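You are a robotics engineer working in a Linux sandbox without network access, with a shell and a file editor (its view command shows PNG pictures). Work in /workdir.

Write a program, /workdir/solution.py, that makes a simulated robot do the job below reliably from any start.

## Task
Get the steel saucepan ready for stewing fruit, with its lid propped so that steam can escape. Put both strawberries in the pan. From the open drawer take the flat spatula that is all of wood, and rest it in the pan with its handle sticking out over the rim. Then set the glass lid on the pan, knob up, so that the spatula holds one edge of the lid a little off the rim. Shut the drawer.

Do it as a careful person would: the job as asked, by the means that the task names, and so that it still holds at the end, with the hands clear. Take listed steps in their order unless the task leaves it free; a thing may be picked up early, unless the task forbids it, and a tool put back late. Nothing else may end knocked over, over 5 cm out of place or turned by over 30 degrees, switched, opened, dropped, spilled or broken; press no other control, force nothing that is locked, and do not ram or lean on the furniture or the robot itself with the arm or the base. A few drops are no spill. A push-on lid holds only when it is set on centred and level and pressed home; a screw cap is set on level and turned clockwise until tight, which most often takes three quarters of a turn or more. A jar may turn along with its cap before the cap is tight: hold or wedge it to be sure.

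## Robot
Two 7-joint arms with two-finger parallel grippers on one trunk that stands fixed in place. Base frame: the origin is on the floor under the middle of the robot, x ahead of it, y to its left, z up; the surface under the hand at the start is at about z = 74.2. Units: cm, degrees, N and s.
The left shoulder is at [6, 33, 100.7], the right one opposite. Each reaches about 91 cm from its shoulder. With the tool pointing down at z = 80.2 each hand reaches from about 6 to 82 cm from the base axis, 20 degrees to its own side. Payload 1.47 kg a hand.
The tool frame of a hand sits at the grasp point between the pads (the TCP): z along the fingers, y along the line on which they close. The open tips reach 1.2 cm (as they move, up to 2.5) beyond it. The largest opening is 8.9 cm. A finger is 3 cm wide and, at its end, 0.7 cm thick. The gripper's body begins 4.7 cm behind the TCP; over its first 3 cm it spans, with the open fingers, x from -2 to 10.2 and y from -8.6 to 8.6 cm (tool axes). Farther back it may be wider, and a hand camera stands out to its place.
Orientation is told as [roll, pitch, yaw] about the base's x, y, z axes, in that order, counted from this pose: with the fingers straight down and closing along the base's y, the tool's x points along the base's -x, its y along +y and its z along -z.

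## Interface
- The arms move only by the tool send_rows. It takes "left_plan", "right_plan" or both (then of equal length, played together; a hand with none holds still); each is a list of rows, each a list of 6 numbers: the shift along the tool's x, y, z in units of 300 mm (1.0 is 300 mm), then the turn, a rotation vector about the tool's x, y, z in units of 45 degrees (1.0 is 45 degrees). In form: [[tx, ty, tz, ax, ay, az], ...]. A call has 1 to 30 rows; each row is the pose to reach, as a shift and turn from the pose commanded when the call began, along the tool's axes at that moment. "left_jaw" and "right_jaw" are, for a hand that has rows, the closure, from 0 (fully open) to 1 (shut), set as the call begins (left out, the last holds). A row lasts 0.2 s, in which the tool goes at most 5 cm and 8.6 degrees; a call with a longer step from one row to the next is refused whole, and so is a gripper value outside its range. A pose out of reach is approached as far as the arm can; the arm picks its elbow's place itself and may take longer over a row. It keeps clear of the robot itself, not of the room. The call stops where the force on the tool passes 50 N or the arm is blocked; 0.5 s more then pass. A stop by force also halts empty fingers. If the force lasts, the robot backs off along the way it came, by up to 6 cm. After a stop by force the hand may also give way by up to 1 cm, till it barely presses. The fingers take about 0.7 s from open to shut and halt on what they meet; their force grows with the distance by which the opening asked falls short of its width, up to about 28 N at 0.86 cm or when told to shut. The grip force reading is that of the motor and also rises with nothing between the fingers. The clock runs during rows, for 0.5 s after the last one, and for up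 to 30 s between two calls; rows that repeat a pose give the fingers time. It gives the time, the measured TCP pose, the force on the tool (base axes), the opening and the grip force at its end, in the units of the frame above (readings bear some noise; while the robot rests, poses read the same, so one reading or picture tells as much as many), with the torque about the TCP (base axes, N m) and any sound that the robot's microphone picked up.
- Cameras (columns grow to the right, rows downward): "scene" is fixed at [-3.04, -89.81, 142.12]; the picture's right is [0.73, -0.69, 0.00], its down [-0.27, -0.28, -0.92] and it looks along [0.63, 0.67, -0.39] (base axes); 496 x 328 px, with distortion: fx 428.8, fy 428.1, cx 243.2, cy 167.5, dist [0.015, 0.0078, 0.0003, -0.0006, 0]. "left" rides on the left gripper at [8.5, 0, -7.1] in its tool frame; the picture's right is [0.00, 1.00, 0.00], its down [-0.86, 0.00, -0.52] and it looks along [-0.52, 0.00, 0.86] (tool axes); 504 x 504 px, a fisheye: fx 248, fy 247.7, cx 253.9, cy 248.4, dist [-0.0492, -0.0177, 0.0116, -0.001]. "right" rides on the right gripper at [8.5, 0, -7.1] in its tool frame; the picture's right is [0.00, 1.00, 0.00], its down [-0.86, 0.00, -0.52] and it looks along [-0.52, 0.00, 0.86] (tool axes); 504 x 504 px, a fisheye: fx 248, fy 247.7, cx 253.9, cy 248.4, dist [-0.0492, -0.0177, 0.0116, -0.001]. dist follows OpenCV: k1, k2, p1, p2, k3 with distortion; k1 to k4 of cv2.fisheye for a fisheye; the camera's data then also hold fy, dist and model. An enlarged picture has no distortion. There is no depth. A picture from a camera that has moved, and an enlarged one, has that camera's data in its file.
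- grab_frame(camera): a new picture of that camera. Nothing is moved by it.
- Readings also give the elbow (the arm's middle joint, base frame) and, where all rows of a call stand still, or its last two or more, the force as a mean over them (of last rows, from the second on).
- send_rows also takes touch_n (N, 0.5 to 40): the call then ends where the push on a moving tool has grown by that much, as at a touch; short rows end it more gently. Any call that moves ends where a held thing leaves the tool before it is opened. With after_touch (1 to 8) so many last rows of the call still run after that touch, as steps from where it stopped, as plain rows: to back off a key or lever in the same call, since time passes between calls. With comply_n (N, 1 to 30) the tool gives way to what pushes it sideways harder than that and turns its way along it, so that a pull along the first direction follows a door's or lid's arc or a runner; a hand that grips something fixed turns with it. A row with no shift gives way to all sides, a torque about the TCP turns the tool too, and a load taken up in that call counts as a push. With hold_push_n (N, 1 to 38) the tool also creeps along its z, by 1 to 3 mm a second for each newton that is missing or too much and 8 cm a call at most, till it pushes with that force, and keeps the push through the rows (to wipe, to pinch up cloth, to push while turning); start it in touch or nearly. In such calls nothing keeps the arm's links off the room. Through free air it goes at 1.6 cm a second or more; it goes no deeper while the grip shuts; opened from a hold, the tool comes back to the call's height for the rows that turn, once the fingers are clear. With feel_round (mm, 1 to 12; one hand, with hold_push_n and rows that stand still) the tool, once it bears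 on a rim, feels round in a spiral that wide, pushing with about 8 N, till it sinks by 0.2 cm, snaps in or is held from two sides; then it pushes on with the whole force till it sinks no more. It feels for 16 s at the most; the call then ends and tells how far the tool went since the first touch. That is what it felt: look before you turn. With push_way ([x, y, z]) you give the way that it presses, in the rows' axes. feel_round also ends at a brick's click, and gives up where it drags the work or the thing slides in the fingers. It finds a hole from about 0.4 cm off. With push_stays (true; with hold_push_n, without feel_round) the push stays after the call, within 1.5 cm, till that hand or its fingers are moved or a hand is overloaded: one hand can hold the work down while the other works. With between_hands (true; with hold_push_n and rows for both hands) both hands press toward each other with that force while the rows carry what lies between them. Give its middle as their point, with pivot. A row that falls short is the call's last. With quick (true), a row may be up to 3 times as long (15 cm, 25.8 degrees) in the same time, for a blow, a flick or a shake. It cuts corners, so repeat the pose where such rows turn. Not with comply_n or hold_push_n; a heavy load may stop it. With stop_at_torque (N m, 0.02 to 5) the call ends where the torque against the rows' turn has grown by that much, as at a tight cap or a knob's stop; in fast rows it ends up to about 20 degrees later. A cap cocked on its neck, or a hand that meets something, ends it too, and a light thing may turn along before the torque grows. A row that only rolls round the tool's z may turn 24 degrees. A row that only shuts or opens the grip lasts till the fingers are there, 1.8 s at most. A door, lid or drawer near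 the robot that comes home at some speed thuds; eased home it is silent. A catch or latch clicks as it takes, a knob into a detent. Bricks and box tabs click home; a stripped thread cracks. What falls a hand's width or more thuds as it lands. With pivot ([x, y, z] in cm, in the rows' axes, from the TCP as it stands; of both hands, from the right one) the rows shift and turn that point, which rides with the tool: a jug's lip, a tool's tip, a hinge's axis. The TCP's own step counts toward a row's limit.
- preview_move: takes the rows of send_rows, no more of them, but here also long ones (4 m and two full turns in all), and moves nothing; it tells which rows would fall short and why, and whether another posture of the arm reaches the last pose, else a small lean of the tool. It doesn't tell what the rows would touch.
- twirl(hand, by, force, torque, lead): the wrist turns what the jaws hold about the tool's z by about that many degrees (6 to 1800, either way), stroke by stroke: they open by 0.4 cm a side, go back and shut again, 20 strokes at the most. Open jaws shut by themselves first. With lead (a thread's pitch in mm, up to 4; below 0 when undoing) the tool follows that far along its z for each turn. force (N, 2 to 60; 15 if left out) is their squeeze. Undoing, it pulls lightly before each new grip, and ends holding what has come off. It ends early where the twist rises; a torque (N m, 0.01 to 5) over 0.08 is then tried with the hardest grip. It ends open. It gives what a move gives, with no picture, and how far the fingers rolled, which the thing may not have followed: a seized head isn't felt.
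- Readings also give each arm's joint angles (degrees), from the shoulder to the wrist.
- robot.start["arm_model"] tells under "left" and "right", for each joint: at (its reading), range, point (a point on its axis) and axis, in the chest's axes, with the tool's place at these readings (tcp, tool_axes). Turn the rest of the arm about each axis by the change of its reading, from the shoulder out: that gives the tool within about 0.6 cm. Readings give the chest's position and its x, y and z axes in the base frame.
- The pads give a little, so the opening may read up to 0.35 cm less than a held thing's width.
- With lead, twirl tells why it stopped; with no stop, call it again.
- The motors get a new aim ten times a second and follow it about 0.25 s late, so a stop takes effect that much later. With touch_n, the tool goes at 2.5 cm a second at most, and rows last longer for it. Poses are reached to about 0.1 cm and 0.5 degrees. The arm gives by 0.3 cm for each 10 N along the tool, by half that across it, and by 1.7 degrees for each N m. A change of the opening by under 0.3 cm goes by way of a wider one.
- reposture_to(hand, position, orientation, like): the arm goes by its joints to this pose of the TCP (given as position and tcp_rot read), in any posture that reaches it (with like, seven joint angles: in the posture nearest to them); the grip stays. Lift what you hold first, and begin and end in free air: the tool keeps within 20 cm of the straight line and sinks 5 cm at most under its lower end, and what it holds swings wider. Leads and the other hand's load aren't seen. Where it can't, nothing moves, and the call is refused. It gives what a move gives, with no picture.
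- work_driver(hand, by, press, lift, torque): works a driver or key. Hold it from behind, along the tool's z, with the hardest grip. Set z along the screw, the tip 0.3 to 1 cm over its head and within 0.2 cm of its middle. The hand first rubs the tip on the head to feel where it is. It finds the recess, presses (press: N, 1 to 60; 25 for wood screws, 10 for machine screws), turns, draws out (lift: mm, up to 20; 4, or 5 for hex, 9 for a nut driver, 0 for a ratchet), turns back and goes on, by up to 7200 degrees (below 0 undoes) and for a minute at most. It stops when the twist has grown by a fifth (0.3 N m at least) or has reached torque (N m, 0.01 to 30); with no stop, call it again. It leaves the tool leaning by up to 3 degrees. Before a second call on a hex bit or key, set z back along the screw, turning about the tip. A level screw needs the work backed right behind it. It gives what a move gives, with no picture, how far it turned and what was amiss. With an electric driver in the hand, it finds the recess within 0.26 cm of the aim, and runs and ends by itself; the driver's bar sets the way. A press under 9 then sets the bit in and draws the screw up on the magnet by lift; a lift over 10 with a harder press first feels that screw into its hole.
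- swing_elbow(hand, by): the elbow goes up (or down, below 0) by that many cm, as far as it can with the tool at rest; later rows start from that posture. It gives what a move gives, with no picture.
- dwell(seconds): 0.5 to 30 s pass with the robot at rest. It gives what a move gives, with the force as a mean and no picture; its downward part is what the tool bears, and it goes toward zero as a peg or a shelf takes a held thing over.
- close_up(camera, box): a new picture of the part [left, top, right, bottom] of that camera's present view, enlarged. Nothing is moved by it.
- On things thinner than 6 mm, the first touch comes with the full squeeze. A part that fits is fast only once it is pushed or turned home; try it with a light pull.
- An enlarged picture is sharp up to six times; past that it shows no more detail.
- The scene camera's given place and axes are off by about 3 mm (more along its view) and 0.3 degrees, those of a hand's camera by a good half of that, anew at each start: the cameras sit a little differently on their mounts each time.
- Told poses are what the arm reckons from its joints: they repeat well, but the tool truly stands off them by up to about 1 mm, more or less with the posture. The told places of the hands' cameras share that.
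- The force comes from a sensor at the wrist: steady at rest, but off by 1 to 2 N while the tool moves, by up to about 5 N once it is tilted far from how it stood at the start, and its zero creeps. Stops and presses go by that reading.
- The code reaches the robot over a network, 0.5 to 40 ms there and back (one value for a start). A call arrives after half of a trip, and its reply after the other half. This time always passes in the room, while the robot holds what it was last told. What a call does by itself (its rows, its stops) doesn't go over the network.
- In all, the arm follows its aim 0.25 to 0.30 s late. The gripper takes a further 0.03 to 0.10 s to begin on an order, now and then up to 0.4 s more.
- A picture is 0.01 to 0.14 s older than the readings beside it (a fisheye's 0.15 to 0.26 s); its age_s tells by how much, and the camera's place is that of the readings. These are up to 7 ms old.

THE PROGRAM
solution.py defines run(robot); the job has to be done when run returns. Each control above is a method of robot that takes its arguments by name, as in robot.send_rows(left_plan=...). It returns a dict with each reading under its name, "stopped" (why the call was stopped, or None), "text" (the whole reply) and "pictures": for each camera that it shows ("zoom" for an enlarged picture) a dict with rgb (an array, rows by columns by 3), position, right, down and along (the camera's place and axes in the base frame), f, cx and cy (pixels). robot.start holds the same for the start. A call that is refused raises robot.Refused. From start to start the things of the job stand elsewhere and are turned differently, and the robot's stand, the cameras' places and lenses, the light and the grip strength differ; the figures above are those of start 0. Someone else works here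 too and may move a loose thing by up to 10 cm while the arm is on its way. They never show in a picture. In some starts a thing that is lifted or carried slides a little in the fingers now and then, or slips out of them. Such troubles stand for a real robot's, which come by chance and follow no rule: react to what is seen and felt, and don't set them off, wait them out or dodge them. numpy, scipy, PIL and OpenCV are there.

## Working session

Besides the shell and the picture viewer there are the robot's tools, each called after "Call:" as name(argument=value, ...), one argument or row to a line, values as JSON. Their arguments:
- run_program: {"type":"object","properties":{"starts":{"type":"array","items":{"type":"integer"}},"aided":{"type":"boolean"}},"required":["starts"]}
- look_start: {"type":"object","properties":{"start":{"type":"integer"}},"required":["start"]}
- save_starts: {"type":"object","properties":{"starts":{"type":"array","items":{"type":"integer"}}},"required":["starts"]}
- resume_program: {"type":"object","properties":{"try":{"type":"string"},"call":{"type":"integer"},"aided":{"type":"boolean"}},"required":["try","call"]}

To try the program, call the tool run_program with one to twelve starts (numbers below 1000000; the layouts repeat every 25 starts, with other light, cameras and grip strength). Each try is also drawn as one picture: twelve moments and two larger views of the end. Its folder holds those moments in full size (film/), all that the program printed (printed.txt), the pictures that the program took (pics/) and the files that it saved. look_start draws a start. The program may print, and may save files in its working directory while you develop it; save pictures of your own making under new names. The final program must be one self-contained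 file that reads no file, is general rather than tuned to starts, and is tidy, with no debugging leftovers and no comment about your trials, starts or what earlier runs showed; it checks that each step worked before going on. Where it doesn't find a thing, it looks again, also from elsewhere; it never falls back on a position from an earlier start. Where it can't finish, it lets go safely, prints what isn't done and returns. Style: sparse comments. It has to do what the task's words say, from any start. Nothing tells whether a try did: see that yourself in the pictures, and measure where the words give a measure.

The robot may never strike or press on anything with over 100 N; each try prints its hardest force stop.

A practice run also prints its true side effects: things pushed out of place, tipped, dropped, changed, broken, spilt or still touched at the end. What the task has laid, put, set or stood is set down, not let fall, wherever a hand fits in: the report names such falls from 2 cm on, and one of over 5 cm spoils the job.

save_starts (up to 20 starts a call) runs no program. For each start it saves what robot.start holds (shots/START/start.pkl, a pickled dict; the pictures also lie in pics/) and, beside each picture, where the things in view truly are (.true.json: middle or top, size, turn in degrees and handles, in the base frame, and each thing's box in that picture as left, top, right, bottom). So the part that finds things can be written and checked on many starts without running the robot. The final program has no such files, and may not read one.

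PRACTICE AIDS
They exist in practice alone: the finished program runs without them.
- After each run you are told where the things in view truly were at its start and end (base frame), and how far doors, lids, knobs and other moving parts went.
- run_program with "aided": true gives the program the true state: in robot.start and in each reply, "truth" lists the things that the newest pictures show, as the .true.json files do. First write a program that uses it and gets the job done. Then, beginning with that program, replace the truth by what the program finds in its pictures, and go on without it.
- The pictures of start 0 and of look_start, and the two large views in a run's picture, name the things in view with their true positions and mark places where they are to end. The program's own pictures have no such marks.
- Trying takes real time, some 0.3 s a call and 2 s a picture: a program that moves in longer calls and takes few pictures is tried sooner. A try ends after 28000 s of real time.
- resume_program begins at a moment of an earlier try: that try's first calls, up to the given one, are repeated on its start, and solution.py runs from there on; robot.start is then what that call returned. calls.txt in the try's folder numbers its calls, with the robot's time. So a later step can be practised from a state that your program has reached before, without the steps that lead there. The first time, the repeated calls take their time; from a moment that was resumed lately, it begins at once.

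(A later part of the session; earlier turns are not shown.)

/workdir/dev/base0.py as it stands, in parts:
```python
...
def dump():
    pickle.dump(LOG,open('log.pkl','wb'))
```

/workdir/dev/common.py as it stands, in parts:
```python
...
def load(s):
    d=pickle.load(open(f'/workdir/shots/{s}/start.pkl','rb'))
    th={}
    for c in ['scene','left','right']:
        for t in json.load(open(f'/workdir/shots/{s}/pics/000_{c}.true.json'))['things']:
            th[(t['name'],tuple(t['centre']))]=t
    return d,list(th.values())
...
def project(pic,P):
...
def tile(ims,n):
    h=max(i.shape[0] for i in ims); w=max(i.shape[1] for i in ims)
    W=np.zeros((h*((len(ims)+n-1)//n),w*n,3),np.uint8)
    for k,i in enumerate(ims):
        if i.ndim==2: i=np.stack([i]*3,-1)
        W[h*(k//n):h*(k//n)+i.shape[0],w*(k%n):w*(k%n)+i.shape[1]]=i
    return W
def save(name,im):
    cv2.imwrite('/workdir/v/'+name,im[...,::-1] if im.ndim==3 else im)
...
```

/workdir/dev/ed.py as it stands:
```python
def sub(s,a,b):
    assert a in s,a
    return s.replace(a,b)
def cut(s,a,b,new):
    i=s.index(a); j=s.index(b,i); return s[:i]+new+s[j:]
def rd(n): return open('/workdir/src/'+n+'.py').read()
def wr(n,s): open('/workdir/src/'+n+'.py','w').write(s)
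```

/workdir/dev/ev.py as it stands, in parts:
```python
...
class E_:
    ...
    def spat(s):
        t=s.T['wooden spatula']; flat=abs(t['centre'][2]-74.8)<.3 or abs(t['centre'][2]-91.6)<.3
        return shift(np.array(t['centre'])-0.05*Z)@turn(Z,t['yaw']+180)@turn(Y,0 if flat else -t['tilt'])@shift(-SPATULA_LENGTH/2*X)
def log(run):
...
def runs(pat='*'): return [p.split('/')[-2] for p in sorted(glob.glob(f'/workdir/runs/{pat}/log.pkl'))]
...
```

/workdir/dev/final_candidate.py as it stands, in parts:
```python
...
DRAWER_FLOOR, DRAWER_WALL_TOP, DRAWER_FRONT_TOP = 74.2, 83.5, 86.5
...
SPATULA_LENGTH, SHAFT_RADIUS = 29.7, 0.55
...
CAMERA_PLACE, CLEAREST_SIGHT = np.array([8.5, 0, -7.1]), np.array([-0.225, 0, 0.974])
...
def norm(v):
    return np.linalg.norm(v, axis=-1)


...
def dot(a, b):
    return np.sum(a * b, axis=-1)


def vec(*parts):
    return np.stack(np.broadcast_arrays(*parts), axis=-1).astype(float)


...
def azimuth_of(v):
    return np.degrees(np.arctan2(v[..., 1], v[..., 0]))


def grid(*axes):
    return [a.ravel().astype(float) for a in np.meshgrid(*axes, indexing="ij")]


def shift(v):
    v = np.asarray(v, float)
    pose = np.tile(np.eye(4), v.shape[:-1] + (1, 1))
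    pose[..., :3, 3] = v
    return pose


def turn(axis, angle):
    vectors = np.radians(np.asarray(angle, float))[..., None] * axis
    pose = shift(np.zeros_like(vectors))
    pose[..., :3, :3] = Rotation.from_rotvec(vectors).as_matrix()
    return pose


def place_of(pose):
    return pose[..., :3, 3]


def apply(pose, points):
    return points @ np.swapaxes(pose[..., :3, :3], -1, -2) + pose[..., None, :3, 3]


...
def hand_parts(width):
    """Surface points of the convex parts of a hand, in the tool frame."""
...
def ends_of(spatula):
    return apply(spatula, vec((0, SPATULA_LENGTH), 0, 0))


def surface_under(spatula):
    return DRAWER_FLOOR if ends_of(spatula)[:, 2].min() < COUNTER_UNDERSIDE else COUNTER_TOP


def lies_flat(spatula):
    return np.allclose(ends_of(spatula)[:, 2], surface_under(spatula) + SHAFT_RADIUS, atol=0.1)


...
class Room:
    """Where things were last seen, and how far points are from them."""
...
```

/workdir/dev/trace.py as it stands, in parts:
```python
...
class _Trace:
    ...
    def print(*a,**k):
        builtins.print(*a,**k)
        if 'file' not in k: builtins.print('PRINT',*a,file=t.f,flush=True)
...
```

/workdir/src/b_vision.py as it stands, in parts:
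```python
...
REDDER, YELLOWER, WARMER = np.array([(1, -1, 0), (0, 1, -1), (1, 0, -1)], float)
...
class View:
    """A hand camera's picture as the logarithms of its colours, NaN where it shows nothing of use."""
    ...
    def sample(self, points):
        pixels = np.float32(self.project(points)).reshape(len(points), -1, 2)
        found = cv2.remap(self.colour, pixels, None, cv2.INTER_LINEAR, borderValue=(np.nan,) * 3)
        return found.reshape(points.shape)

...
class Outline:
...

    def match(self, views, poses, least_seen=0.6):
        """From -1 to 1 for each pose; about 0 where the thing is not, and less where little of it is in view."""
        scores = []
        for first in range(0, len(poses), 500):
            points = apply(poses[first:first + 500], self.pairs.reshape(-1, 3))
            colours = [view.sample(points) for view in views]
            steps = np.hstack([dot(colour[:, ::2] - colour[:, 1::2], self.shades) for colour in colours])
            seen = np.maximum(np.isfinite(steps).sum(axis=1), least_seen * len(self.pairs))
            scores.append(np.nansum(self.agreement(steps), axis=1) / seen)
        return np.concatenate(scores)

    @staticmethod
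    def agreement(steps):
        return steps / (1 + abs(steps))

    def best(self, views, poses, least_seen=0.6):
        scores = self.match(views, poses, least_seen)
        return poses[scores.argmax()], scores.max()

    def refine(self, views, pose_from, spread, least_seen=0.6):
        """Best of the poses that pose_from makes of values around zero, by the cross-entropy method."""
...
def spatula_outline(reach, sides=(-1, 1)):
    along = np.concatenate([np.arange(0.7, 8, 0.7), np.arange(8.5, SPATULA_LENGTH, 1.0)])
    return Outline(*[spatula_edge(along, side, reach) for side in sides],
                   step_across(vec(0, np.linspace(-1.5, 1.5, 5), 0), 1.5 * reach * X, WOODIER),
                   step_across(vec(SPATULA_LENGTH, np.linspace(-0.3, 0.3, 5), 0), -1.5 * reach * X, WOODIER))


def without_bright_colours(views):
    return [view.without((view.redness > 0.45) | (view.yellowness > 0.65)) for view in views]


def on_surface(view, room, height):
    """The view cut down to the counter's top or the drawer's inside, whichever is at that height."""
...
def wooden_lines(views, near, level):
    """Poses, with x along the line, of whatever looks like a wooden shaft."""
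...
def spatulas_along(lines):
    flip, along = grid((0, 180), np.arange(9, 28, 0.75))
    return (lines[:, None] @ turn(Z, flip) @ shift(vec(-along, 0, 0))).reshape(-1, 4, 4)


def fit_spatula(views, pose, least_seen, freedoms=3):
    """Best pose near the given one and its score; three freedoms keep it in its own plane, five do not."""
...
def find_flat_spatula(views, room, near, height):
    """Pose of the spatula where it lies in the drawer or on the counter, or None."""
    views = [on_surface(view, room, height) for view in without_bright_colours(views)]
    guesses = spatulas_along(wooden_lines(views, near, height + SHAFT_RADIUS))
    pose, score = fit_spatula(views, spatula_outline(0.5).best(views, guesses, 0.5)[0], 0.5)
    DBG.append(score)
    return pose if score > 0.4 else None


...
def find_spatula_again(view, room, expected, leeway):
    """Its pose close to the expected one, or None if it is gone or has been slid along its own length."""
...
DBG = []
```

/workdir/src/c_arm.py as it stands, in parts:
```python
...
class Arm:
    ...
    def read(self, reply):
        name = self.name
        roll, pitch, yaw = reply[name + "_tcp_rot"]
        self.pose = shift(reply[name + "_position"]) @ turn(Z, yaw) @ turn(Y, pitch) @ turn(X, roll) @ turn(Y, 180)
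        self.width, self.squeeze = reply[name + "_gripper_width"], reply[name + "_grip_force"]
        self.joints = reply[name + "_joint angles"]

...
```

```bash
cd /workdir; sed -n 1,7p src/b_vision.py; sed -n 220,224p src/b_vision.py; sed -n 306,320p src/b_vision.py; sed -n 152,180p src/a_geom.py; cat runs/050_start115/pics/208_right.json; ls dev; sed -n 229,245p src/a_geom.py
```

```text
# ---------------------------------------------------------------- sight

LIGHTER, MORE_RED_LIGHT = np.array([(0, 1, 0), (1, 0, 0)], float)
REDDER, YELLOWER, WARMER = np.array([(1, -1, 0), (0, 1, -1), (1, 0, -1)], float)
WOODIER = YELLOWER / 0.08


def spatula_edge(along, side, reach):
    half = np.interp(along, *SPATULA_OUTLINE)
    return step_across(vec(along, side * half, 0), reach * unit(vec(np.gradient(half, along), -side, 0)), WOODIER)




def find_spatula_again(view, room, expected, leeway):
    """Its pose close to the expected one, or None if it is gone or has been slid along its own length."""
    views = without_bright_colours([view])
    if lies_flat(expected):
        views = [on_surface(views[0], room, surface_under(expected))]
    pose, score = fit_spatula(views, expected, 0.25)
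    along, beside, angle = grid(np.arange(-11, 11.1, 0.5), (-0.3, 0, 0.3), (-2, 0, 2))
    slid = pose @ shift(vec(15 + along, beside, 0)) @ turn(Z, angle) @ shift(-15 * X)
    _, slid_score = spatula_outline(0.5).best(views, slid[abs(along) > 2], 0.5)
    DBG.extend([score, slid_score])
    return pose if score > max(0.42, slid_score) - leeway else None


def fingertip_reach(width):
    return np.interp(width, (2.0, 3.4, 4.4, 6.0, 7.5, OPENING), (2.5, 2.45, 2.35, 2.1, 1.7, 1.2))


def hand_parts(width):
    """Surface points of the convex parts of a hand, in the tool frame."""
    half, tip = width / 2, fingertip_reach(width)
    openings = (0, 1.84, 3.43, 4.4, OPENING)
    knuckle = vec(0, np.interp(width, openings, (5.2, 6.0, 6.8, 7.2, 8.7)),
                  np.interp(width, openings, (-3.7, -4.1, -4.6, -5.0, -6.8)))
    link = np.vstack([np.linspace(vec(0, half + 1.5, tip - 4.4), knuckle, 6),
                      np.linspace(knuckle, vec(0, 5.0, knuckle[2] - 2.8), 4)])
    finger = [block((-1.5, half, tip - 4.5), (1.5, half + 0.7, tip), 1.5),
              block((-0.8, half + 0.7, tip - 5.0), (0.8, half + 1.35, tip - 1.0), 2.0),
              np.vstack([link + 0.7 * X, link - 0.7 * X])]
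    around = np.arange(0, 360, 15)
    body = [vec(middle + thick * np.sign(cos(around)) * abs(cos(around)) ** 0.5,
                wide * np.sign(sin(around)) * abs(sin(around)) ** 0.5, z)
            for z, middle, thick, wide in np.linspace((-4.7, 0.3, 2.4, 5.2), (-15.5, 0, 3.8, 4.6), 10)]
    return finger + [part * (1, -1, 1) for part in finger] + [
        np.vstack(body),
        block((-5.8, -1.7, -12.0), (-3.4, 1.7, -8.1), 1.3),
        block((7.4, -1.4, -10.0), (11.0, 1.4, -6.6), 1.8)]


@lru_cache(maxsize=None)
def hand_points(width):
    return np.vstack(hand_parts(width))

{"position": [48.57, -16.92, 83.89], "right": [0.1096, -0.994, 0.0037], "down": [-0.8508, -0.0919, 0.5173], "along": [-0.5139, -0.0598, -0.8558], "f": 248.0, "cx": 253.9, "cy": 248.4, "fy": 247.7, "dist": [-0.0492, -0.0177, 0.0116, -0.001], "model": "fisheye", "age_s": 0.195}again.py
base0.py
berrytest.py
build.sh
c_arm_before_tweak.py
clut.py
common.py
ed.py
ends.py
ev.py
fake.py
final.sh
final_candidate.py
final_v2.py
gview.py
job_aided.py
lidoff.py
m.py
moved.py
off.py
panerr.py
pin.py
pin2.py
pr.sh
stub.py
stuck.py
t1.py
t2.py
t3.py
t4.py
t5.py
tr.sh
trace.py
class Room:
    """Where things were last seen, and how far points are from them."""

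    def __init__(self):
        self.edge = None          # x of the counter's front edge
        self.front = None         # x of the drawer front's outer face
        self.end = None           # y of the drawer front's right end
        self.pan = None
        self.pan_handle = None    # azimuth
        self.lid = None           # pose; None while it is in a hand
        self.spatula = None       # likewise
        self.berries = []
        self.clutter = None       # map of the distance to other things on the counter

    @contextmanager
    def assuming(self, **things):
        before = {name: getattr(self, name) for name in things}
```

```bash
cd /workdir; cat dev/again.py; cat dev/common.py | head -40
```

```text
exec(open('/workdir/dev/ev.py').read())
from multiprocessing import Pool
def f(r):
    o=[]
    L=log(r)
    for i,e in enumerate(L):
        if 'sighting' in e.who:
            sp=e.spat()
            if abs(sp[2,2])<0.999: continue
            sp[2,3]=surface_under(sp)+SHAFT_RADIUS
            row=[]
            for d in (0,5,-5):
                DBG.clear(); p=find_spatula_again(e.view,e.room,sp@shift(d*X)); row+=[*DBG,p is not None and alike(p,sp@shift(d*X),1.2,4)]
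            o.append((r,e.n,round(e.pose[2,3]-sp[2,3]),*np.round(row,2)))
    return o
R=sum(Pool(2).map(f,runs('02[56]*')),[])
print(len(R))
for hi in (1,0):
    S=[x for x in R if (x[2]>5)==hi]
    print('hover' if hi else 'low',len(S),'accepted true',sum(x[5] for x in S),'slid+',sum(x[8] for x in S),'slid-',sum(x[11] for x in S))
for x in []:
    if not x[5]: print(*x[:6])
for hi in (1,0):
    S=np.array([x[3:] for x in R if (x[2]>5)==hi],float)
    for k in (0,3,6): print(hi,k,'score',np.percentile(S[:,k],[0,10,50,90,100]),'slid-score',np.percentile(S[:,k+1]-S[:,k],[0,10,25,50,75,90,100]))
import pickle, json, glob, numpy as np
def load(s):
    d=pickle.load(open(f'/workdir/shots/{s}/start.pkl','rb'))
    th={}
    for c in ['scene','left','right']:
        for t in json.load(open(f'/workdir/shots/{s}/pics/000_{c}.true.json'))['things']:
            th[(t['name'],tuple(t['centre']))]=t
    return d,list(th.values())
import cv2
def project(pic,P):
    P=np.asarray(P,float); d=P-np.asarray(pic['position'])
    x=d@np.asarray(pic['right']); y=d@np.asarray(pic['down']); z=d@np.asarray(pic['along'])
    k=pic.get('dist'); fy=pic.get('fy',pic['f'])
    if pic.get('model')=='fisheye':
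        r=np.hypot(x,y)+1e-9; t=np.arctan2(r,z); t2=t*t
        s=t*(1+t2*(k[0]+t2*(k[1]+t2*(k[2]+t2*k[3]))))/r
        a,b=x*s,y*s
    else:
        z=np.maximum(z,1e-3); a,b=x/z,y/z
        if k is not None:
            r2=a*a+b*b; g=1+r2*(k[0]+r2*(k[1]+r2*k[4]))
            a,b=a*g+2*k[2]*a*b+k[3]*(r2+2*a*a), b*g+k[2]*(r2+2*b*b)+2*k[3]*a*b
    return np.stack([pic['f']*a+pic['cx'],fy*b+pic['cy']],-1)
def ortho(pic,z,x0,x1,y0,y1,res):
    xs=np.arange(x0,x1,res); ys=np.arange(y0,y1,res)
    X,Y=np.meshgrid(xs,ys,indexing='ij')
    uv=project(pic,np.stack([X,Y,np.full_like(X,z)],-1)).astype(np.float32)
    return cv2.remap(pic['rgb'],uv[...,0],uv[...,1],cv2.INTER_CUBIC)
def tile(ims,n):
    h=max(i.shape[0] for i in ims); w=max(i.shape[1] for i in ims)
    W=np.zeros((h*((len(ims)+n-1)//n),w*n,3),np.uint8)
    for k,i in enumerate(ims):
        if i.ndim==2: i=np.stack([i]*3,-1)
        W[h*(k//n):h*(k//n)+i.shape[0],w*(k%n):w*(k%n)+i.shape[1]]=i
    return W
def save(name,im):
    cv2.imwrite('/workdir/v/'+name,im[...,::-1] if im.ndim==3 else im)
def label(im,t):
    im=np.ascontiguousarray(im); cv2.putText(im,str(t),(3,14),0,0.5,(0,255,255),1); return im
```

```bash
cd /workdir; cat dev/ev.py; cat > dev/r115.py <<'E'
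import json,glob,cv2
exec(''.join(open('/workdir/src/'+n+'.py').read() for n in ('a_geom','b_vision','c_arm','d_plan')))
def view(n,w=2.6,run='050_start115'):
    f=f'/workdir/runs/{run}/pics/{n:03d}_right'
    j=json.load(open(f+'.json')); j['rgb']=cv2.imread(f+'.png')[...,::-1]
    R=np.array([j['right'],j['down'],j['along']]).T@np.array([[0,1,0],[-0.857,0,-0.515],[-0.515,0,0.857]])
    T=np.eye(4); T[:3,:3]=R; T[:3,3]=np.array(j['position'])-R@CAMERA_PLACE
    v=View(j,[apply(T,p) for p in hand_parts(w)[:7]]); v.T=T; v.rgb=j['rgb']; return v
room=Room(); room.edge=51.0; room.front=22.6; room.end=9.3-39.1
E
grep -h "edge\|front" runs/051_start115/trace.txt | head -5; cat dev/trace.py | head -70
```

```text
import sys,pickle,glob,time,warnings; sys.path.insert(0,'/workdir/dev')
from common import tile,label,save
exec(''.join(open(f'/workdir/src/{f}.py').read() for f in ('a_geom','b_vision')))
np.set_printoptions(precision=2,suppress=True,linewidth=200)
def toolpose(st,n):
    r,p,y=st[n+'_tcp_rot']; return shift(st[n+'_position'])@turn(Z,y)@turn(Y,p)@turn(X,r)@turn(Y,180)
class E_:
    def __init__(s,e,T):
        s.e=e; s.n=e['n']; s.who=e['who'].split('_run_code/')[-1]; s.cam=e['cam']; s.T=T; s.pose=toolpose(e['state'],s.cam); s.width=e['state'][s.cam+'_gripper_width']
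        s.room=r=Room()
        if 'centre top drawer' in T:
            d=T['centre top drawer']; c=d['centre']; r.front=c[0]-20.5; r.end=c[1]-39.1; r.edge=c[0]+7.3-30+d['now']
        if 'saucepan' in T:
            p=T['saucepan']; r.pan_handle=p['yaw']; r.pan=vec(*p['centre'][:2],COUNTER_TOP)-8.3*heading(p['yaw'])
    @property
    def rgb(s): return cv2.imdecode(s.e['pic']['rgb'],1)
    @property
    def view(s):
        if not hasattr(s,'_v'): s._v=View(dict(s.e['pic'],rgb=s.rgb),[apply(s.pose,p) for p in hand_parts(s.width)[:7]])
        return s._v
    def spat(s):
        t=s.T['wooden spatula']; flat=abs(t['centre'][2]-74.8)<.3 or abs(t['centre'][2]-91.6)<.3
        return shift(np.array(t['centre'])-0.05*Z)@turn(Z,t['yaw']+180)@turn(Y,0 if flat else -t['tilt'])@shift(-SPATULA_LENGTH/2*X)
def log(run):
    L=pickle.load(open(f'/workdir/runs/{run}/log.pkl','rb')); key=lambda t:t['name']+(str(t['size'][1]) if t['name']=='strawberry' else '')
    T={}
    for e in L[::-1]:
        for t in e['truth'] or []: T[key(t)]=t
    out=[]
    for e in L:
        T=dict(T)
        for t in e['truth'] or []: T[key(t)]=t
        if e['cam'] in('left','right'): out.append(E_(e,T))
    return out
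def runs(pat='*'): return [p.split('/')[-2] for p in sorted(glob.glob(f'/workdir/runs/{pat}/log.pkl'))]
def draw(im,v,P,c=(0,255,0)):
    for u in v.project(P.reshape(-1,3)): cv2.circle(im,(int(u[0]+.5),int(u[1]+.5)),1,c,-1)
    return im
def ortho(v,c,z,h=12,res=0.08):
    a=np.arange(-h,h,res); P=vec(c[0]-a[:,None],c[1]-a[None],z)
    return np.uint8(np.clip(np.nan_to_num(np.exp(v.sample(P))-8),0,255))
    SEE counter_edge 53.1 | 0.61


# ---- development tracing (not part of the final program)
import pickle as _pickle, time as _time, traceback as _tb, sys as _sys
class _Trace:
    def __init__(s, robot):
        s.t0=_time.time(); s.r=robot; s.start=robot.start; s.Refused=robot.Refused; s.pics=[]; s.f=open('trace.txt','w'); s.n=0; s.h='right'
        s.truth=robot.start.get('truth'); s.last={}; s.reply=robot.start
        for c,p in robot.start.get('pictures',{}).items(): s.keep(c,p,robot.start,'start')
    def keep(s,c,p,r,who):
        q=dict(p); q['rgb']=cv2.imencode('.png',p['rgb'])[1]
        st={k:v for k,v in s.reply.items() if k.endswith(('_position','_tcp_rot','_width'))}
        s.pics.append(dict(n=s.n,cam=c,pic=q,truth=r.get('truth'),state=st,who=who))
    def note(s,*a):
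        print(*a,file=s.f,flush=True)
    def __getattr__(s,name):
        fn=getattr(s.r,name)
        def call(**kw):
            who='/'.join(f.name for f in _tb.extract_stack()[:-1] if f.name not in('_run_module_as_main','_run_code','<module>','run','_run','call','send','main','<lambda>','attempt','<listcomp>','follow','complete'))[-60:]
            if s.n>900 or _time.time()-s.t0>1500: raise SystemExit('CAP')
            r=fn(**kw); s.n+=1
            if 'left_position' in r: s.reply=r
            if r.get('truth'): s.truth=r['truth']
            for c,p in r.get('pictures',{}).items(): s.keep(c,p,r,who)
            if name=='preview_move':
                if 'short' in r['text']: s.note(s.n,who,'PREVIEW',r['text'][:200])
            elif name=='dwell' and 'look' in who: pass
            elif name in('send_rows','reposture_to','dwell'):
                h=s.h=kw.get('hand') or ('left' if 'left_plan' in kw else 'right' if 'right_plan' in kw else s.h)
                ex=[l[:150] for l in r['text'].split('\n') if not l.startswith(('time_s','left_','right_','chest','left joints','right joints','stops so'))]
                s.note(s.n,'t%.0f'%r['time_s'],who,h[0],r[h+'_position'],r[h+'_tcp_rot'],'F',r[h+'_ft_force'],'w',r[h+'_gripper_width'],r[h+'_grip_force'],'j',[int(j) for j in r[h+'_joint angles']],*ex)
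            else: s.note(s.n,who,name,kw.get('camera'))
            for t in r.get('truth') or []:
                if t['name'] in('strawberry','saucepan','saucepan lid','wooden spatula','centre top drawer'):
                    k=t['name']+str(t.get('size',[0,''])[1]); v=np.array(t['centre']+[t.get('yaw',0)/10,t.get('tilt',0)/10])
                    if k not in s.last or abs(v-s.last[k]).max()>0.15:
                        s.last[k]=v; s.note('        TRUE',k,t['centre'],t.get('yaw'),t.get('tilt'))
            return r
        return call
def _show(v):
    if isinstance(v,np.ndarray) and v.shape==(4,4): return '%s az%.0f el%.0f tilt%.0f'%(np.round(v[:3,3],1).tolist(),azimuth_of(v[:3,0]),np.degrees(np.arcsin(v[2,0])),np.degrees(np.arccos(min(1,abs(v[2,2])))))
    if isinstance(v,(list,tuple)): return '('+' '.join(_show(x) for x in v)+')'
    return 'None' if v is None else str(np.round(np.float64(v),1).tolist())
def _wrap(name):
    fn=globals()[name]
    def call(*a,**k):
        DBG.clear(); r=fn(*a,**k)
        v=r@shift(SPATULA_LENGTH/2*X) if 'spatula' in name and r is not None else r
        TR.note('    SEE',name[5:],_show(v),'|',*['%.2f'%d for d in DBG[:6]]); return r
    globals()[name]=call
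for _n in [n for n in globals() if n.startswith('find_') and n!='find_round_thing' or n=='pan_looks_the_same']: _wrap(_n)
_run=run
def run(robot):
    global print, TR
    t=TR=_Trace(robot)
    import builtins, signal
    signal.alarm(1700)
    def print(*a,**k):
        builtins.print(*a,**k)
        if 'file' not in k: builtins.print('PRINT',*a,file=t.f,flush=True)
    try: _run(t)
    except Exception as e:
        print('CRASH',repr(e)[:200],[(f.name,f.lineno) for f in _tb.extract_tb(e.__traceback__)][-5:])
    finally:
        t.note('cpu',_time.process_time()); _pickle.dump(t.pics,open('log.pkl','wb'))
```

```bash
cd /workdir; grep -h "SEE drawer" runs/051_start115/trace.txt; sed -i 's/room.edge=51.0; room.front=22.6/room.edge=53.1; room.front=25.2/' dev/r115.py; python - <<'E'
exec(open('/workdir/dev/r115.py').read())
import sys; sys.path.insert(0,'dev')
from common import tile,label,save
sh=lambda p: None if p is None else (np.round(place_of(p@shift(14.85*X)),2).tolist(), round(float(azimuth_of(p[:3,0])),1))
ims=[]
for a,b,c in ((198,203,208),(214,218,224),(229,233,239),(259,263,269),(325,329,334)):
    DBG.clear(); s=find_flat_spatula([view(a)],room,vec(44,-17,91),DRAWER_FLOOR); print(a,sh(s),np.round(DBG,2))
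    DBG.clear(); s=find_spatula_again(view(b),room,s,0.07); print(b,sh(s),np.round(DBG,2))
    v=view(c)
    DBG.clear(); t=find_spatula_again(v,room,s,1); print(c,sh(t),np.round(DBG,2),np.round(place_of(v.T),2))
    u=on_surface(without_bright_colours([v])[0],room,DRAWER_FLOOR)
    if len(ims)<6:
        im=np.ascontiguousarray(v.rgb)
        for P,col in ((s,(0,255,0)),(t,(255,0,0))):
            for q in v.project(apply(P,spatula_outline(0.01).pairs[:,0])): cv2.circle(im,(int(q[0]+.5),int(q[1]+.5)),1,col,-1)
        y=u.colour@YELLOWER
        ims+=[im,np.uint8(np.clip(np.nan_to_num((y-np.nanmedian(y))*500+100),0,255))]
save('a.png',tile(ims[0::2]+ims[1::2],3))
E
```

```text
    SEE drawer (25.0 -29.8) | 0.46 0.43
198 ([53.52, -16.4, 74.75], -173.3) [0.55]
203 ([53.15, -16.52, 74.75], -173.7) [0.56 0.55]
208 ([55.02, -16.41, 74.75], -174.0) [0.6  0.52] [ 40.11 -17.88  76.81]
214 ([53.07, -16.39, 74.75], -173.0) [0.54]
218 ([53.13, -16.51, 74.75], -173.8) [0.53 0.54]
224 ([54.96, -16.32, 74.75], -172.9) [0.61 0.51] [ 40.06 -17.83  76.79]
229 ([53.3, -16.41, 74.75], -173.1) [0.54]
233 ([53.08, -16.52, 74.75], -173.5) [0.55 0.54]
239 ([54.24, -16.36, 74.75], -172.4) [0.62 0.51] [ 39.99 -17.96  76.81]
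259 ([52.98, -16.44, 74.75], -173.3) [0.54]
263 ([53.33, -16.52, 74.75], -173.8) [0.55 0.55]
269 ([54.6, -16.43, 74.75], -173.2) [0.62 0.52] [ 40.3  -17.96  76.8 ]
325 ([53.54, -16.39, 74.75], -173.4) [0.54]
329 ([53.24, -16.55, 74.75], -173.7) [0.54 0.54]
334 ([54.86, -16.45, 74.75], -173.8) [0.61 0.52] [ 40.11 -17.98  76.81]
```

View /workdir/v/a.png

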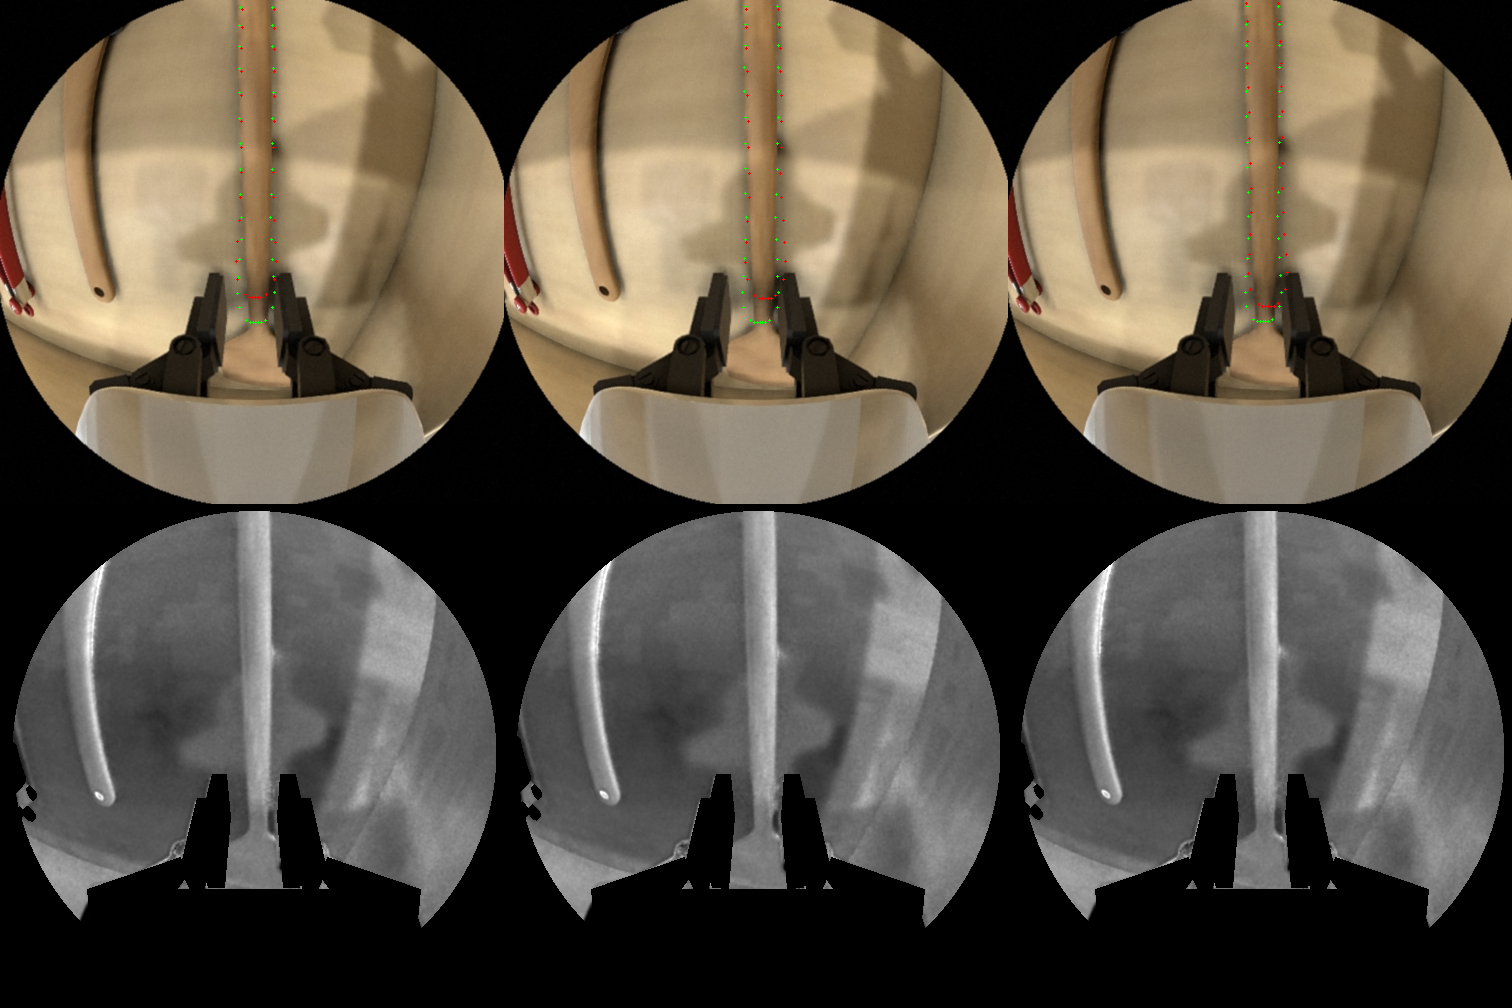

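```bash
cd /workdir; sed -n 289,306p src/b_vision.py; sed -n 321,341p src/b_vision.py; nproc; ls runs/*/log.pkl | wc -l; cat > dev/flip.py <<'E'
exec(open('/workdir/dev/ev.py').read())
from multiprocessing import Pool
O=spatula_outline(0.5)
def agree(views,poses):
    out=[]
    for first in range(0,len(poses),500):
        pts=apply(poses[first:first+500],O.pairs.reshape(-1,3))
        out.append(np.hstack([O.agreement(dot(c[:,::2]-c[:,1::2],O.shades)) for c in [v.sample(pts) for v in views]]))
    return np.vstack(out)
def f(r):
    o=[]
    try: L=log(r)
    except Exception: return o
    for e in L:
        if 'look_for_spatula' in e.who and 'wooden spatula' in e.T and e.room.front is not None:
            sp=e.spat()
            if abs(sp[2,2])<0.999 or sp[2,3]>80: continue
            if abs(e.pose[1,3]-sp[1,3])>16 or e.pose[0,3]>e.room.edge-8: continue
            views=[on_surface(v,e.room,DRAWER_FLOOR) for v in without_bright_colours([e.view])]
            G=spatulas_along(wooden_lines(views,vec(e.room.edge-9,e.pose[1,3],91),DRAWER_FLOOR+SHAFT_RADIUS))
            A=agree(views,G)
            err=norm(ends_of(G)-ends_of(sp)).max(axis=1)
            o.append((r,e.n,float(azimuth_of(sp[:3,0])),np.float32(np.nansum(A,1)),np.isfinite(A).sum(1),np.float32(err)))
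    return o
if __name__=='__main__':
    R=sum(Pool(2).map(f,runs('0[2-5]*')),[])
    pickle.dump(R,open('/tmp/flip.pkl','wb')); print(len(R))
E
time python dev/flip.py 2>&1 | tail -5
```

```text
def find_stray_spatula(views, near, height):
    """Pose of the spatula however it has come to lie, up to a hand's length above that height, or None."""
    views, camera = without_bright_colours(views), views[0].place
    lines = wooden_lines(views[:1], near, height + 5)[:, None]
    level, swing = grid(height + np.arange(0.5, 15, 0.8), np.arange(-48, 49, 4))
    sight, flat = place_of(lines) - camera, lines[..., :3, 0]
    along = cos(swing)[:, None] * flat + sin(swing)[:, None] * unit(sight - dot(sight, flat)[..., None] * flat)
    shafts = (shift(camera + sight * (level[:, None] - camera[2]) / sight[..., 2:]).reshape(-1, 4, 4)
              @ turn(Z, azimuth_of(along).ravel()) @ turn(Y, -np.degrees(np.arcsin(along[..., 2])).ravel()))
    edges = [Outline(spatula_edge(np.arange(10, 23, 2), side, 0.5)) for side in (-1, 1)]
    scores = np.min([edge.match(views, shafts @ shift(-16 * X), len(views)) for edge in edges], axis=0)
    guesses = spatulas_along(shafts[np.argsort(-scores)[:300]])
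    scores = np.min([spatula_outline(0.5, [side]).match(views, guesses, len(views)) for side in (-1, 1)], axis=0)
    scores -= abs(ends_of(guesses)[..., 2].min(axis=1) - height - 5) > 7
    pose, score = fit_spatula(views, guesses[scores.argmax()], 0.8 * len(views), freedoms=5)
    DBG.append(score)
    return pose if score > 0.35 else None

def find_resting_spatula(views, pan):
    """Pose of the spatula with its blade in the pan and its shaft on the rim, or None."""
    views, outline = without_bright_colours(views), spatula_outline(0.45)
    guesses = vec(*grid(np.arange(0, 360, 3), (4, 6, 7.5), np.arange(-15, 16, 5), (0, 2.5)))
    guess = guesses[outline.match(views, resting_spatula(pan, *guesses.T)).argmax()]
    pose, score = outline.refine(views, lambda *change: resting_spatula(pan, *(guess[:, None] + change)),
                                 (2, 0.8, 3, 1))
    DBG.append(score)
    return pose if score > 0.3 else None


def find_grip(views, outline, tool, grip):
    """The tool's pose in the frame of a held thing that may have slid or turned between the pads."""
    pads = shift(1.5 * Z)
    before = outline.match(views, (tool @ inverse(grip))[None])[0]
    pose, score = outline.refine(views, lambda x, z, angle: tool @ pads @ shift(vec(x, 0, z)) @ turn(Y, angle)
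                                 @ inverse(grip @ pads), (1.0, 0.4, 6))
    DBG.extend([before, score])
    return inverse(pose) @ tool if score > max(0.25, before + 0.08) else grip


2
118
218
real	0m26.126s
user	0m44.137s
sys	0m2.275s
```

```bash
cd /workdir; cat > dev/flip2.py <<'E'
import pickle,numpy as np
R=pickle.load(open('/tmp/flip.pkl','rb'))
N=76
def scorers():
    yield 'mean',lambda s,n:s/np.maximum(n,0.5*N)
    for u in (0,0.1,0.15,0.2,0.25,0.3,0.35): yield u,lambda s,n,u=u:(s+(N-n)*u)/N
for name,fn in scorers():
    M=[]
    for r,k,az,s,n,err in R:
        sc=fn(s,n); ok=err<2.5
        if not ok.any(): continue
        M.append((sc[ok].max()-sc[err>8].max(),sc[ok].max()-sc[~ok].max(),abs(az)<90,r,k))
    m=np.array([x[:3] for x in M],float)
    print(name,len(M),'blade near',int(m[:,2].sum()),np.round(np.percentile(m[m[:,2]==1,0],[0,10,50]),3),'handle near',np.round(np.percentile(m[m[:,2]==0,0],[0,2,10,50]),3),'wrong',(m[:,0]<0).sum(),'off',(m[:,1]<0).sum())
    if name in('mean',0.2): print([(round(float(x[0]),3),round(float(x[1]),3),x[3],x[4]) for x in sorted(M)[:6]])
E
python dev/flip2.py
```

```text
mean 218 blade near 27 [-0.004 -0.     0.039] handle near [0.    0.044 0.088 0.138] wrong 5 off 5
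[(-0.004, -0.004, '036_start39', 120), (-0.002, -0.002, '025_start15', 113), (-0.001, -0.001, '025_start14', 93), (-0.0, -0.0, '036_start39', 185), (-0.0, -0.0, '023_start14', 110), (0.0, 0.0, '021_start17', 237)]
0 218 blade near 27 [0.033 0.076 0.135] handle near [-0.076 -0.056 -0.002  0.055] wrong 21 off 21
0.1 218 blade near 27 [0.062 0.096 0.126] handle near [-0.028 -0.012  0.032  0.079] wrong 5 off 5
0.15 218 blade near 27 [0.061 0.093 0.117] handle near [-0.003  0.009  0.048  0.088] wrong 1 off 1
0.2 218 blade near 27 [0.053 0.092 0.106] handle near [0.002 0.031 0.057 0.098] wrong 0 off 0
[(0.002, 0.002, '021_start17', 309), (0.005, 0.005, '021_start17', 237), (0.021, 0.021, '045_start12', 26), (0.028, 0.028, '026_start37', 141), (0.032, 0.032, '042_start62', 115), (0.034, 0.034, '042_start49', 125)]
0.25 218 blade near 27 [0.045 0.078 0.105] handle near [0.002 0.042 0.067 0.107] wrong 0 off 0
0.3 218 blade near 27 [0.037 0.065 0.092] handle near [0.002 0.046 0.07  0.112] wrong 0 off 0
0.35 218 blade near 27 [0.029 0.052 0.078] handle near [0.002 0.047 0.072 0.11 ] wrong 0 off 0
```

```bash
cd /workdir; cp src/b_vision.py dev/b_vision_v2.py; python - <<'E'
exec(open('/workdir/dev/ed.py').read())
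s=rd('b_vision')
s=cut(s,'    def match(self, views','    @staticmethod','''    def match(self, views, poses, least_seen=0.6, unseen=0.0):
        """From -1 to 1 for each pose, about 0 where the thing is not. Pairs short of least_seen score as unseen."""
        scores = []
        for first in range(0, len(poses), 500):
            points = apply(poses[first:first + 500], self.pairs.reshape(-1, 3))
            colours = [view.sample(points) for view in views]
            steps = np.hstack([dot(colour[:, ::2] - colour[:, 1::2], self.shades) for colour in colours])
            count = np.maximum(np.isfinite(steps).sum(axis=1), least_seen * len(self.pairs))
            scores.append(unseen + np.nansum(self.agreement(steps) - unseen, axis=1) / count)
        return np.concatenate(scores)

''')
s=sub(s,'''    def best(self, views, poses, least_seen=0.6):
        scores = self.match(views, poses, least_seen)''','''    def best(self, views, poses, least_seen=0.6, unseen=0.0):
        scores = self.match(views, poses, least_seen, unseen)''')
s=sub(s,'''    pose, score = fit_spatula(views, spatula_outline(0.5).best(views, guesses, 0.5)[0], 0.5)''',
'''    guess, _ = spatula_outline(0.5).best(views, guesses, len(views), FAINT_EDGE)
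    pose, score = fit_spatula(views, guess, 0.5)''')
s=sub(s,'WOODIER = YELLOWER / 0.08\n','WOODIER = YELLOWER / 0.08\nFAINT_EDGE = 0.25\n')
wr('b_vision',s)
E
cat > dev/flip3.py <<'E'
exec(open('/workdir/dev/ev.py').read())
from multiprocessing import Pool
def fit2(views,pose,u):
    def changed(along, beside, angle):
        return pose @ shift(vec(20 + along, beside, 0)) @ turn(Z, angle) @ shift(-20 * X)
    for reach, spread in ((0.5, (0.8, 0.3, 1.5)), (0.25, (0.3, 0.1, 0.5))):
        o=spatula_outline(reach); m=o.match
        o.match=lambda v,p,l=0,uu=0:m(v,p,len(v),u)
        pose,_=o.refine(views,changed,spread)
    return pose
def f(r):
    o=[]
    try: L=log(r)
    except Exception: return o
    for e in L:
        if ('look_for_spatula' in e.who or 'sighting' in e.who) and 'wooden spatula' in e.T and e.room.front is not None:
            sp=e.spat()
            if abs(sp[2,2])<0.999 or not lies_flat(sp): continue
            h=surface_under(sp); sp[2,3]=h+SHAFT_RADIUS
            if 'sighting' in e.who:
                kind=1 if e.pose[2,3]-sp[2,3]>5 else 2
                if abs((inverse(sp)@e.pose)[1,3])>1.5: continue
            else:
                kind=0
                if abs(e.pose[1,3]-sp[1,3])>16 or (h<80 and e.pose[0,3]>e.room.edge-8) or (h>80 and e.pose[0,3]<e.room.edge-10): continue
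            views=[on_surface(v,e.room,h) for v in without_bright_colours([e.view])]
            row=[]
            along, beside, angle = grid(np.arange(-11, 11.1, 0.5), (-0.3, 0, 0.3), (-2, 0, 2))
            O=spatula_outline(0.5)
            for d in (0,4,-4):
              for u in (None,0.25):
                p=fit_spatula(views,sp@shift(d*X),0.25 if kind else 0.5)[0] if u is None else fit2(views,sp@shift(d*X),u)
                slid = (p @ shift(vec(15 + along, beside, 0)) @ turn(Z, angle) @ shift(-15 * X))[abs(along)>2]
                sc=O.match(views,p[None],0.25)[0]
                row.append([(inverse(sp)@p)[0,3]-d,sc,O.match(views,slid,0.5).max()-sc,O.match(views,slid,1,0.25).max()-O.match(views,p[None],1,0.25)[0]])
            o.append((r,e.n,kind,h>80,abs(azimuth_of(sp[:3,0]))<90,np.array(row)))
    return o
if __name__=='__main__':
    R=sum(Pool(2).map(f,runs('0[2-5]*')),[])
    pickle.dump(R,open('/tmp/flip3.pkl','wb')); print(len(R))
E
time python dev/flip3.py 2>&1 | tail -5
```

```text
579
real	1m57.058s
user	3m40.737s
sys	0m5.650s
```

```bash
cd /workdir; cat > dev/flip4.py <<'E'
import pickle,numpy as np
np.set_printoptions(precision=2,suppress=True,linewidth=200)
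R=pickle.load(open('/tmp/flip3.pkl','rb'))
P=lambda v,q=(0,5,50,95,100):np.percentile(v,q)
for kind in (0,1,2):
  for near in (0,1):
    A=np.array([x[5] for x in R if x[2]==kind and x[4]==near and not x[3]])
    print('kind',kind,'blade near',near,len(A))
    for j,nm in enumerate(('mean','u')):
        print('   ',nm,'err',P(A[:,j,0]),'slid mean',P(A[:,j,2],(50,95,100)),'slid u',P(A[:,j,3],(50,95,100)), end=' ')
        print('| wrong: mean',P(np.r_[A[:,2+j,2],A[:,4+j,2]],(10,50)),'u',P(np.r_[A[:,2+j,3],A[:,4+j,3]],(10,50)))
E
python dev/flip4.py
```

```text
kind 0 blade near 0 191
    mean err [-0.6  -0.29  0.1   0.47  0.87] slid mean [-0.08 -0.05  0.  ] slid u [-0.08 -0.05 -0.01] | wrong: mean [-0.14  0.01] u [-0.15  0.02]
    u err [-0.6  -0.24  0.17  0.51  0.86] slid mean [-0.08 -0.04  0.  ] slid u [-0.08 -0.05 -0.01] | wrong: mean [-0.14 -0.03] u [-0.15 -0.04]
kind 0 blade near 1 27
    mean err [-0.09 -0.07  0.22  0.62  0.74] slid mean [-0.15 -0.11 -0.11] slid u [-0.14 -0.1  -0.09] | wrong: mean [-0.2  -0.14] u [-0.16 -0.13]
    u err [-0.18 -0.1   0.16  0.59  0.74] slid mean [-0.15 -0.11 -0.11] slid u [-0.14 -0.1  -0.1 ] | wrong: mean [-0.2  -0.15] u [-0.16 -0.13]
kind 1 blade near 0 91
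    mean err [-0.5  -0.32  0.    0.29  0.35] slid mean [-0.07  0.02  0.04] slid u [-0.07 -0.01  0.02] | wrong: mean [-0.08  0.09] u [-0.1   0.09]
    u err [-0.49 -0.29  0.06  0.4   0.61] slid mean [-0.07  0.01  0.03] slid u [-0.07 -0.02  0.02] | wrong: mean [-0.09  0.1 ] u [-0.11  0.08]
kind 1 blade near 1 12
    mean err [-0.06 -0.02  0.24  0.52  0.53] slid mean [-0.09 -0.03  0.01] slid u [-0.05 -0.02 -0.02] | wrong: mean [-0.12 -0.07] u [-0.07 -0.04]
    u err [-0.07 -0.02  0.23  0.48  0.51] slid mean [-0.09 -0.03  0.01] slid u [-0.05 -0.02 -0.02] | wrong: mean [-0.09  0.08] u [-0.05  0.07]
kind 2 blade near 0 83
    mean err [-0.7  -0.19  0.27  0.74  0.98] slid mean [-0.03  0.03  0.05] slid u [-0.    0.03  0.04] | wrong: mean [-0.06  0.02] u [-0.03  0.03]
    u err [-0.32 -0.08  0.37  0.8   2.15] slid mean [-0.03  0.02  0.06] slid u [-0.01  0.03  0.04] | wrong: mean [-0.05  0.03] u [-0.02  0.03]
kind 2 blade near 1 11
    mean err [-0.56 -0.26  0.39  1.12  1.42] slid mean [-0.09 -0.05 -0.05] slid u [0.   0.02 0.03] | wrong: mean [-0.1  -0.05] u [-0.02  0.02]
    u err [-0.55 -0.36  0.23  0.4   0.42] slid mean [-0.09 -0.06 -0.05] slid u [-0.01 -0.    0.  ] | wrong: mean [-0.1  -0.01] u [-0.01  0.03]
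```

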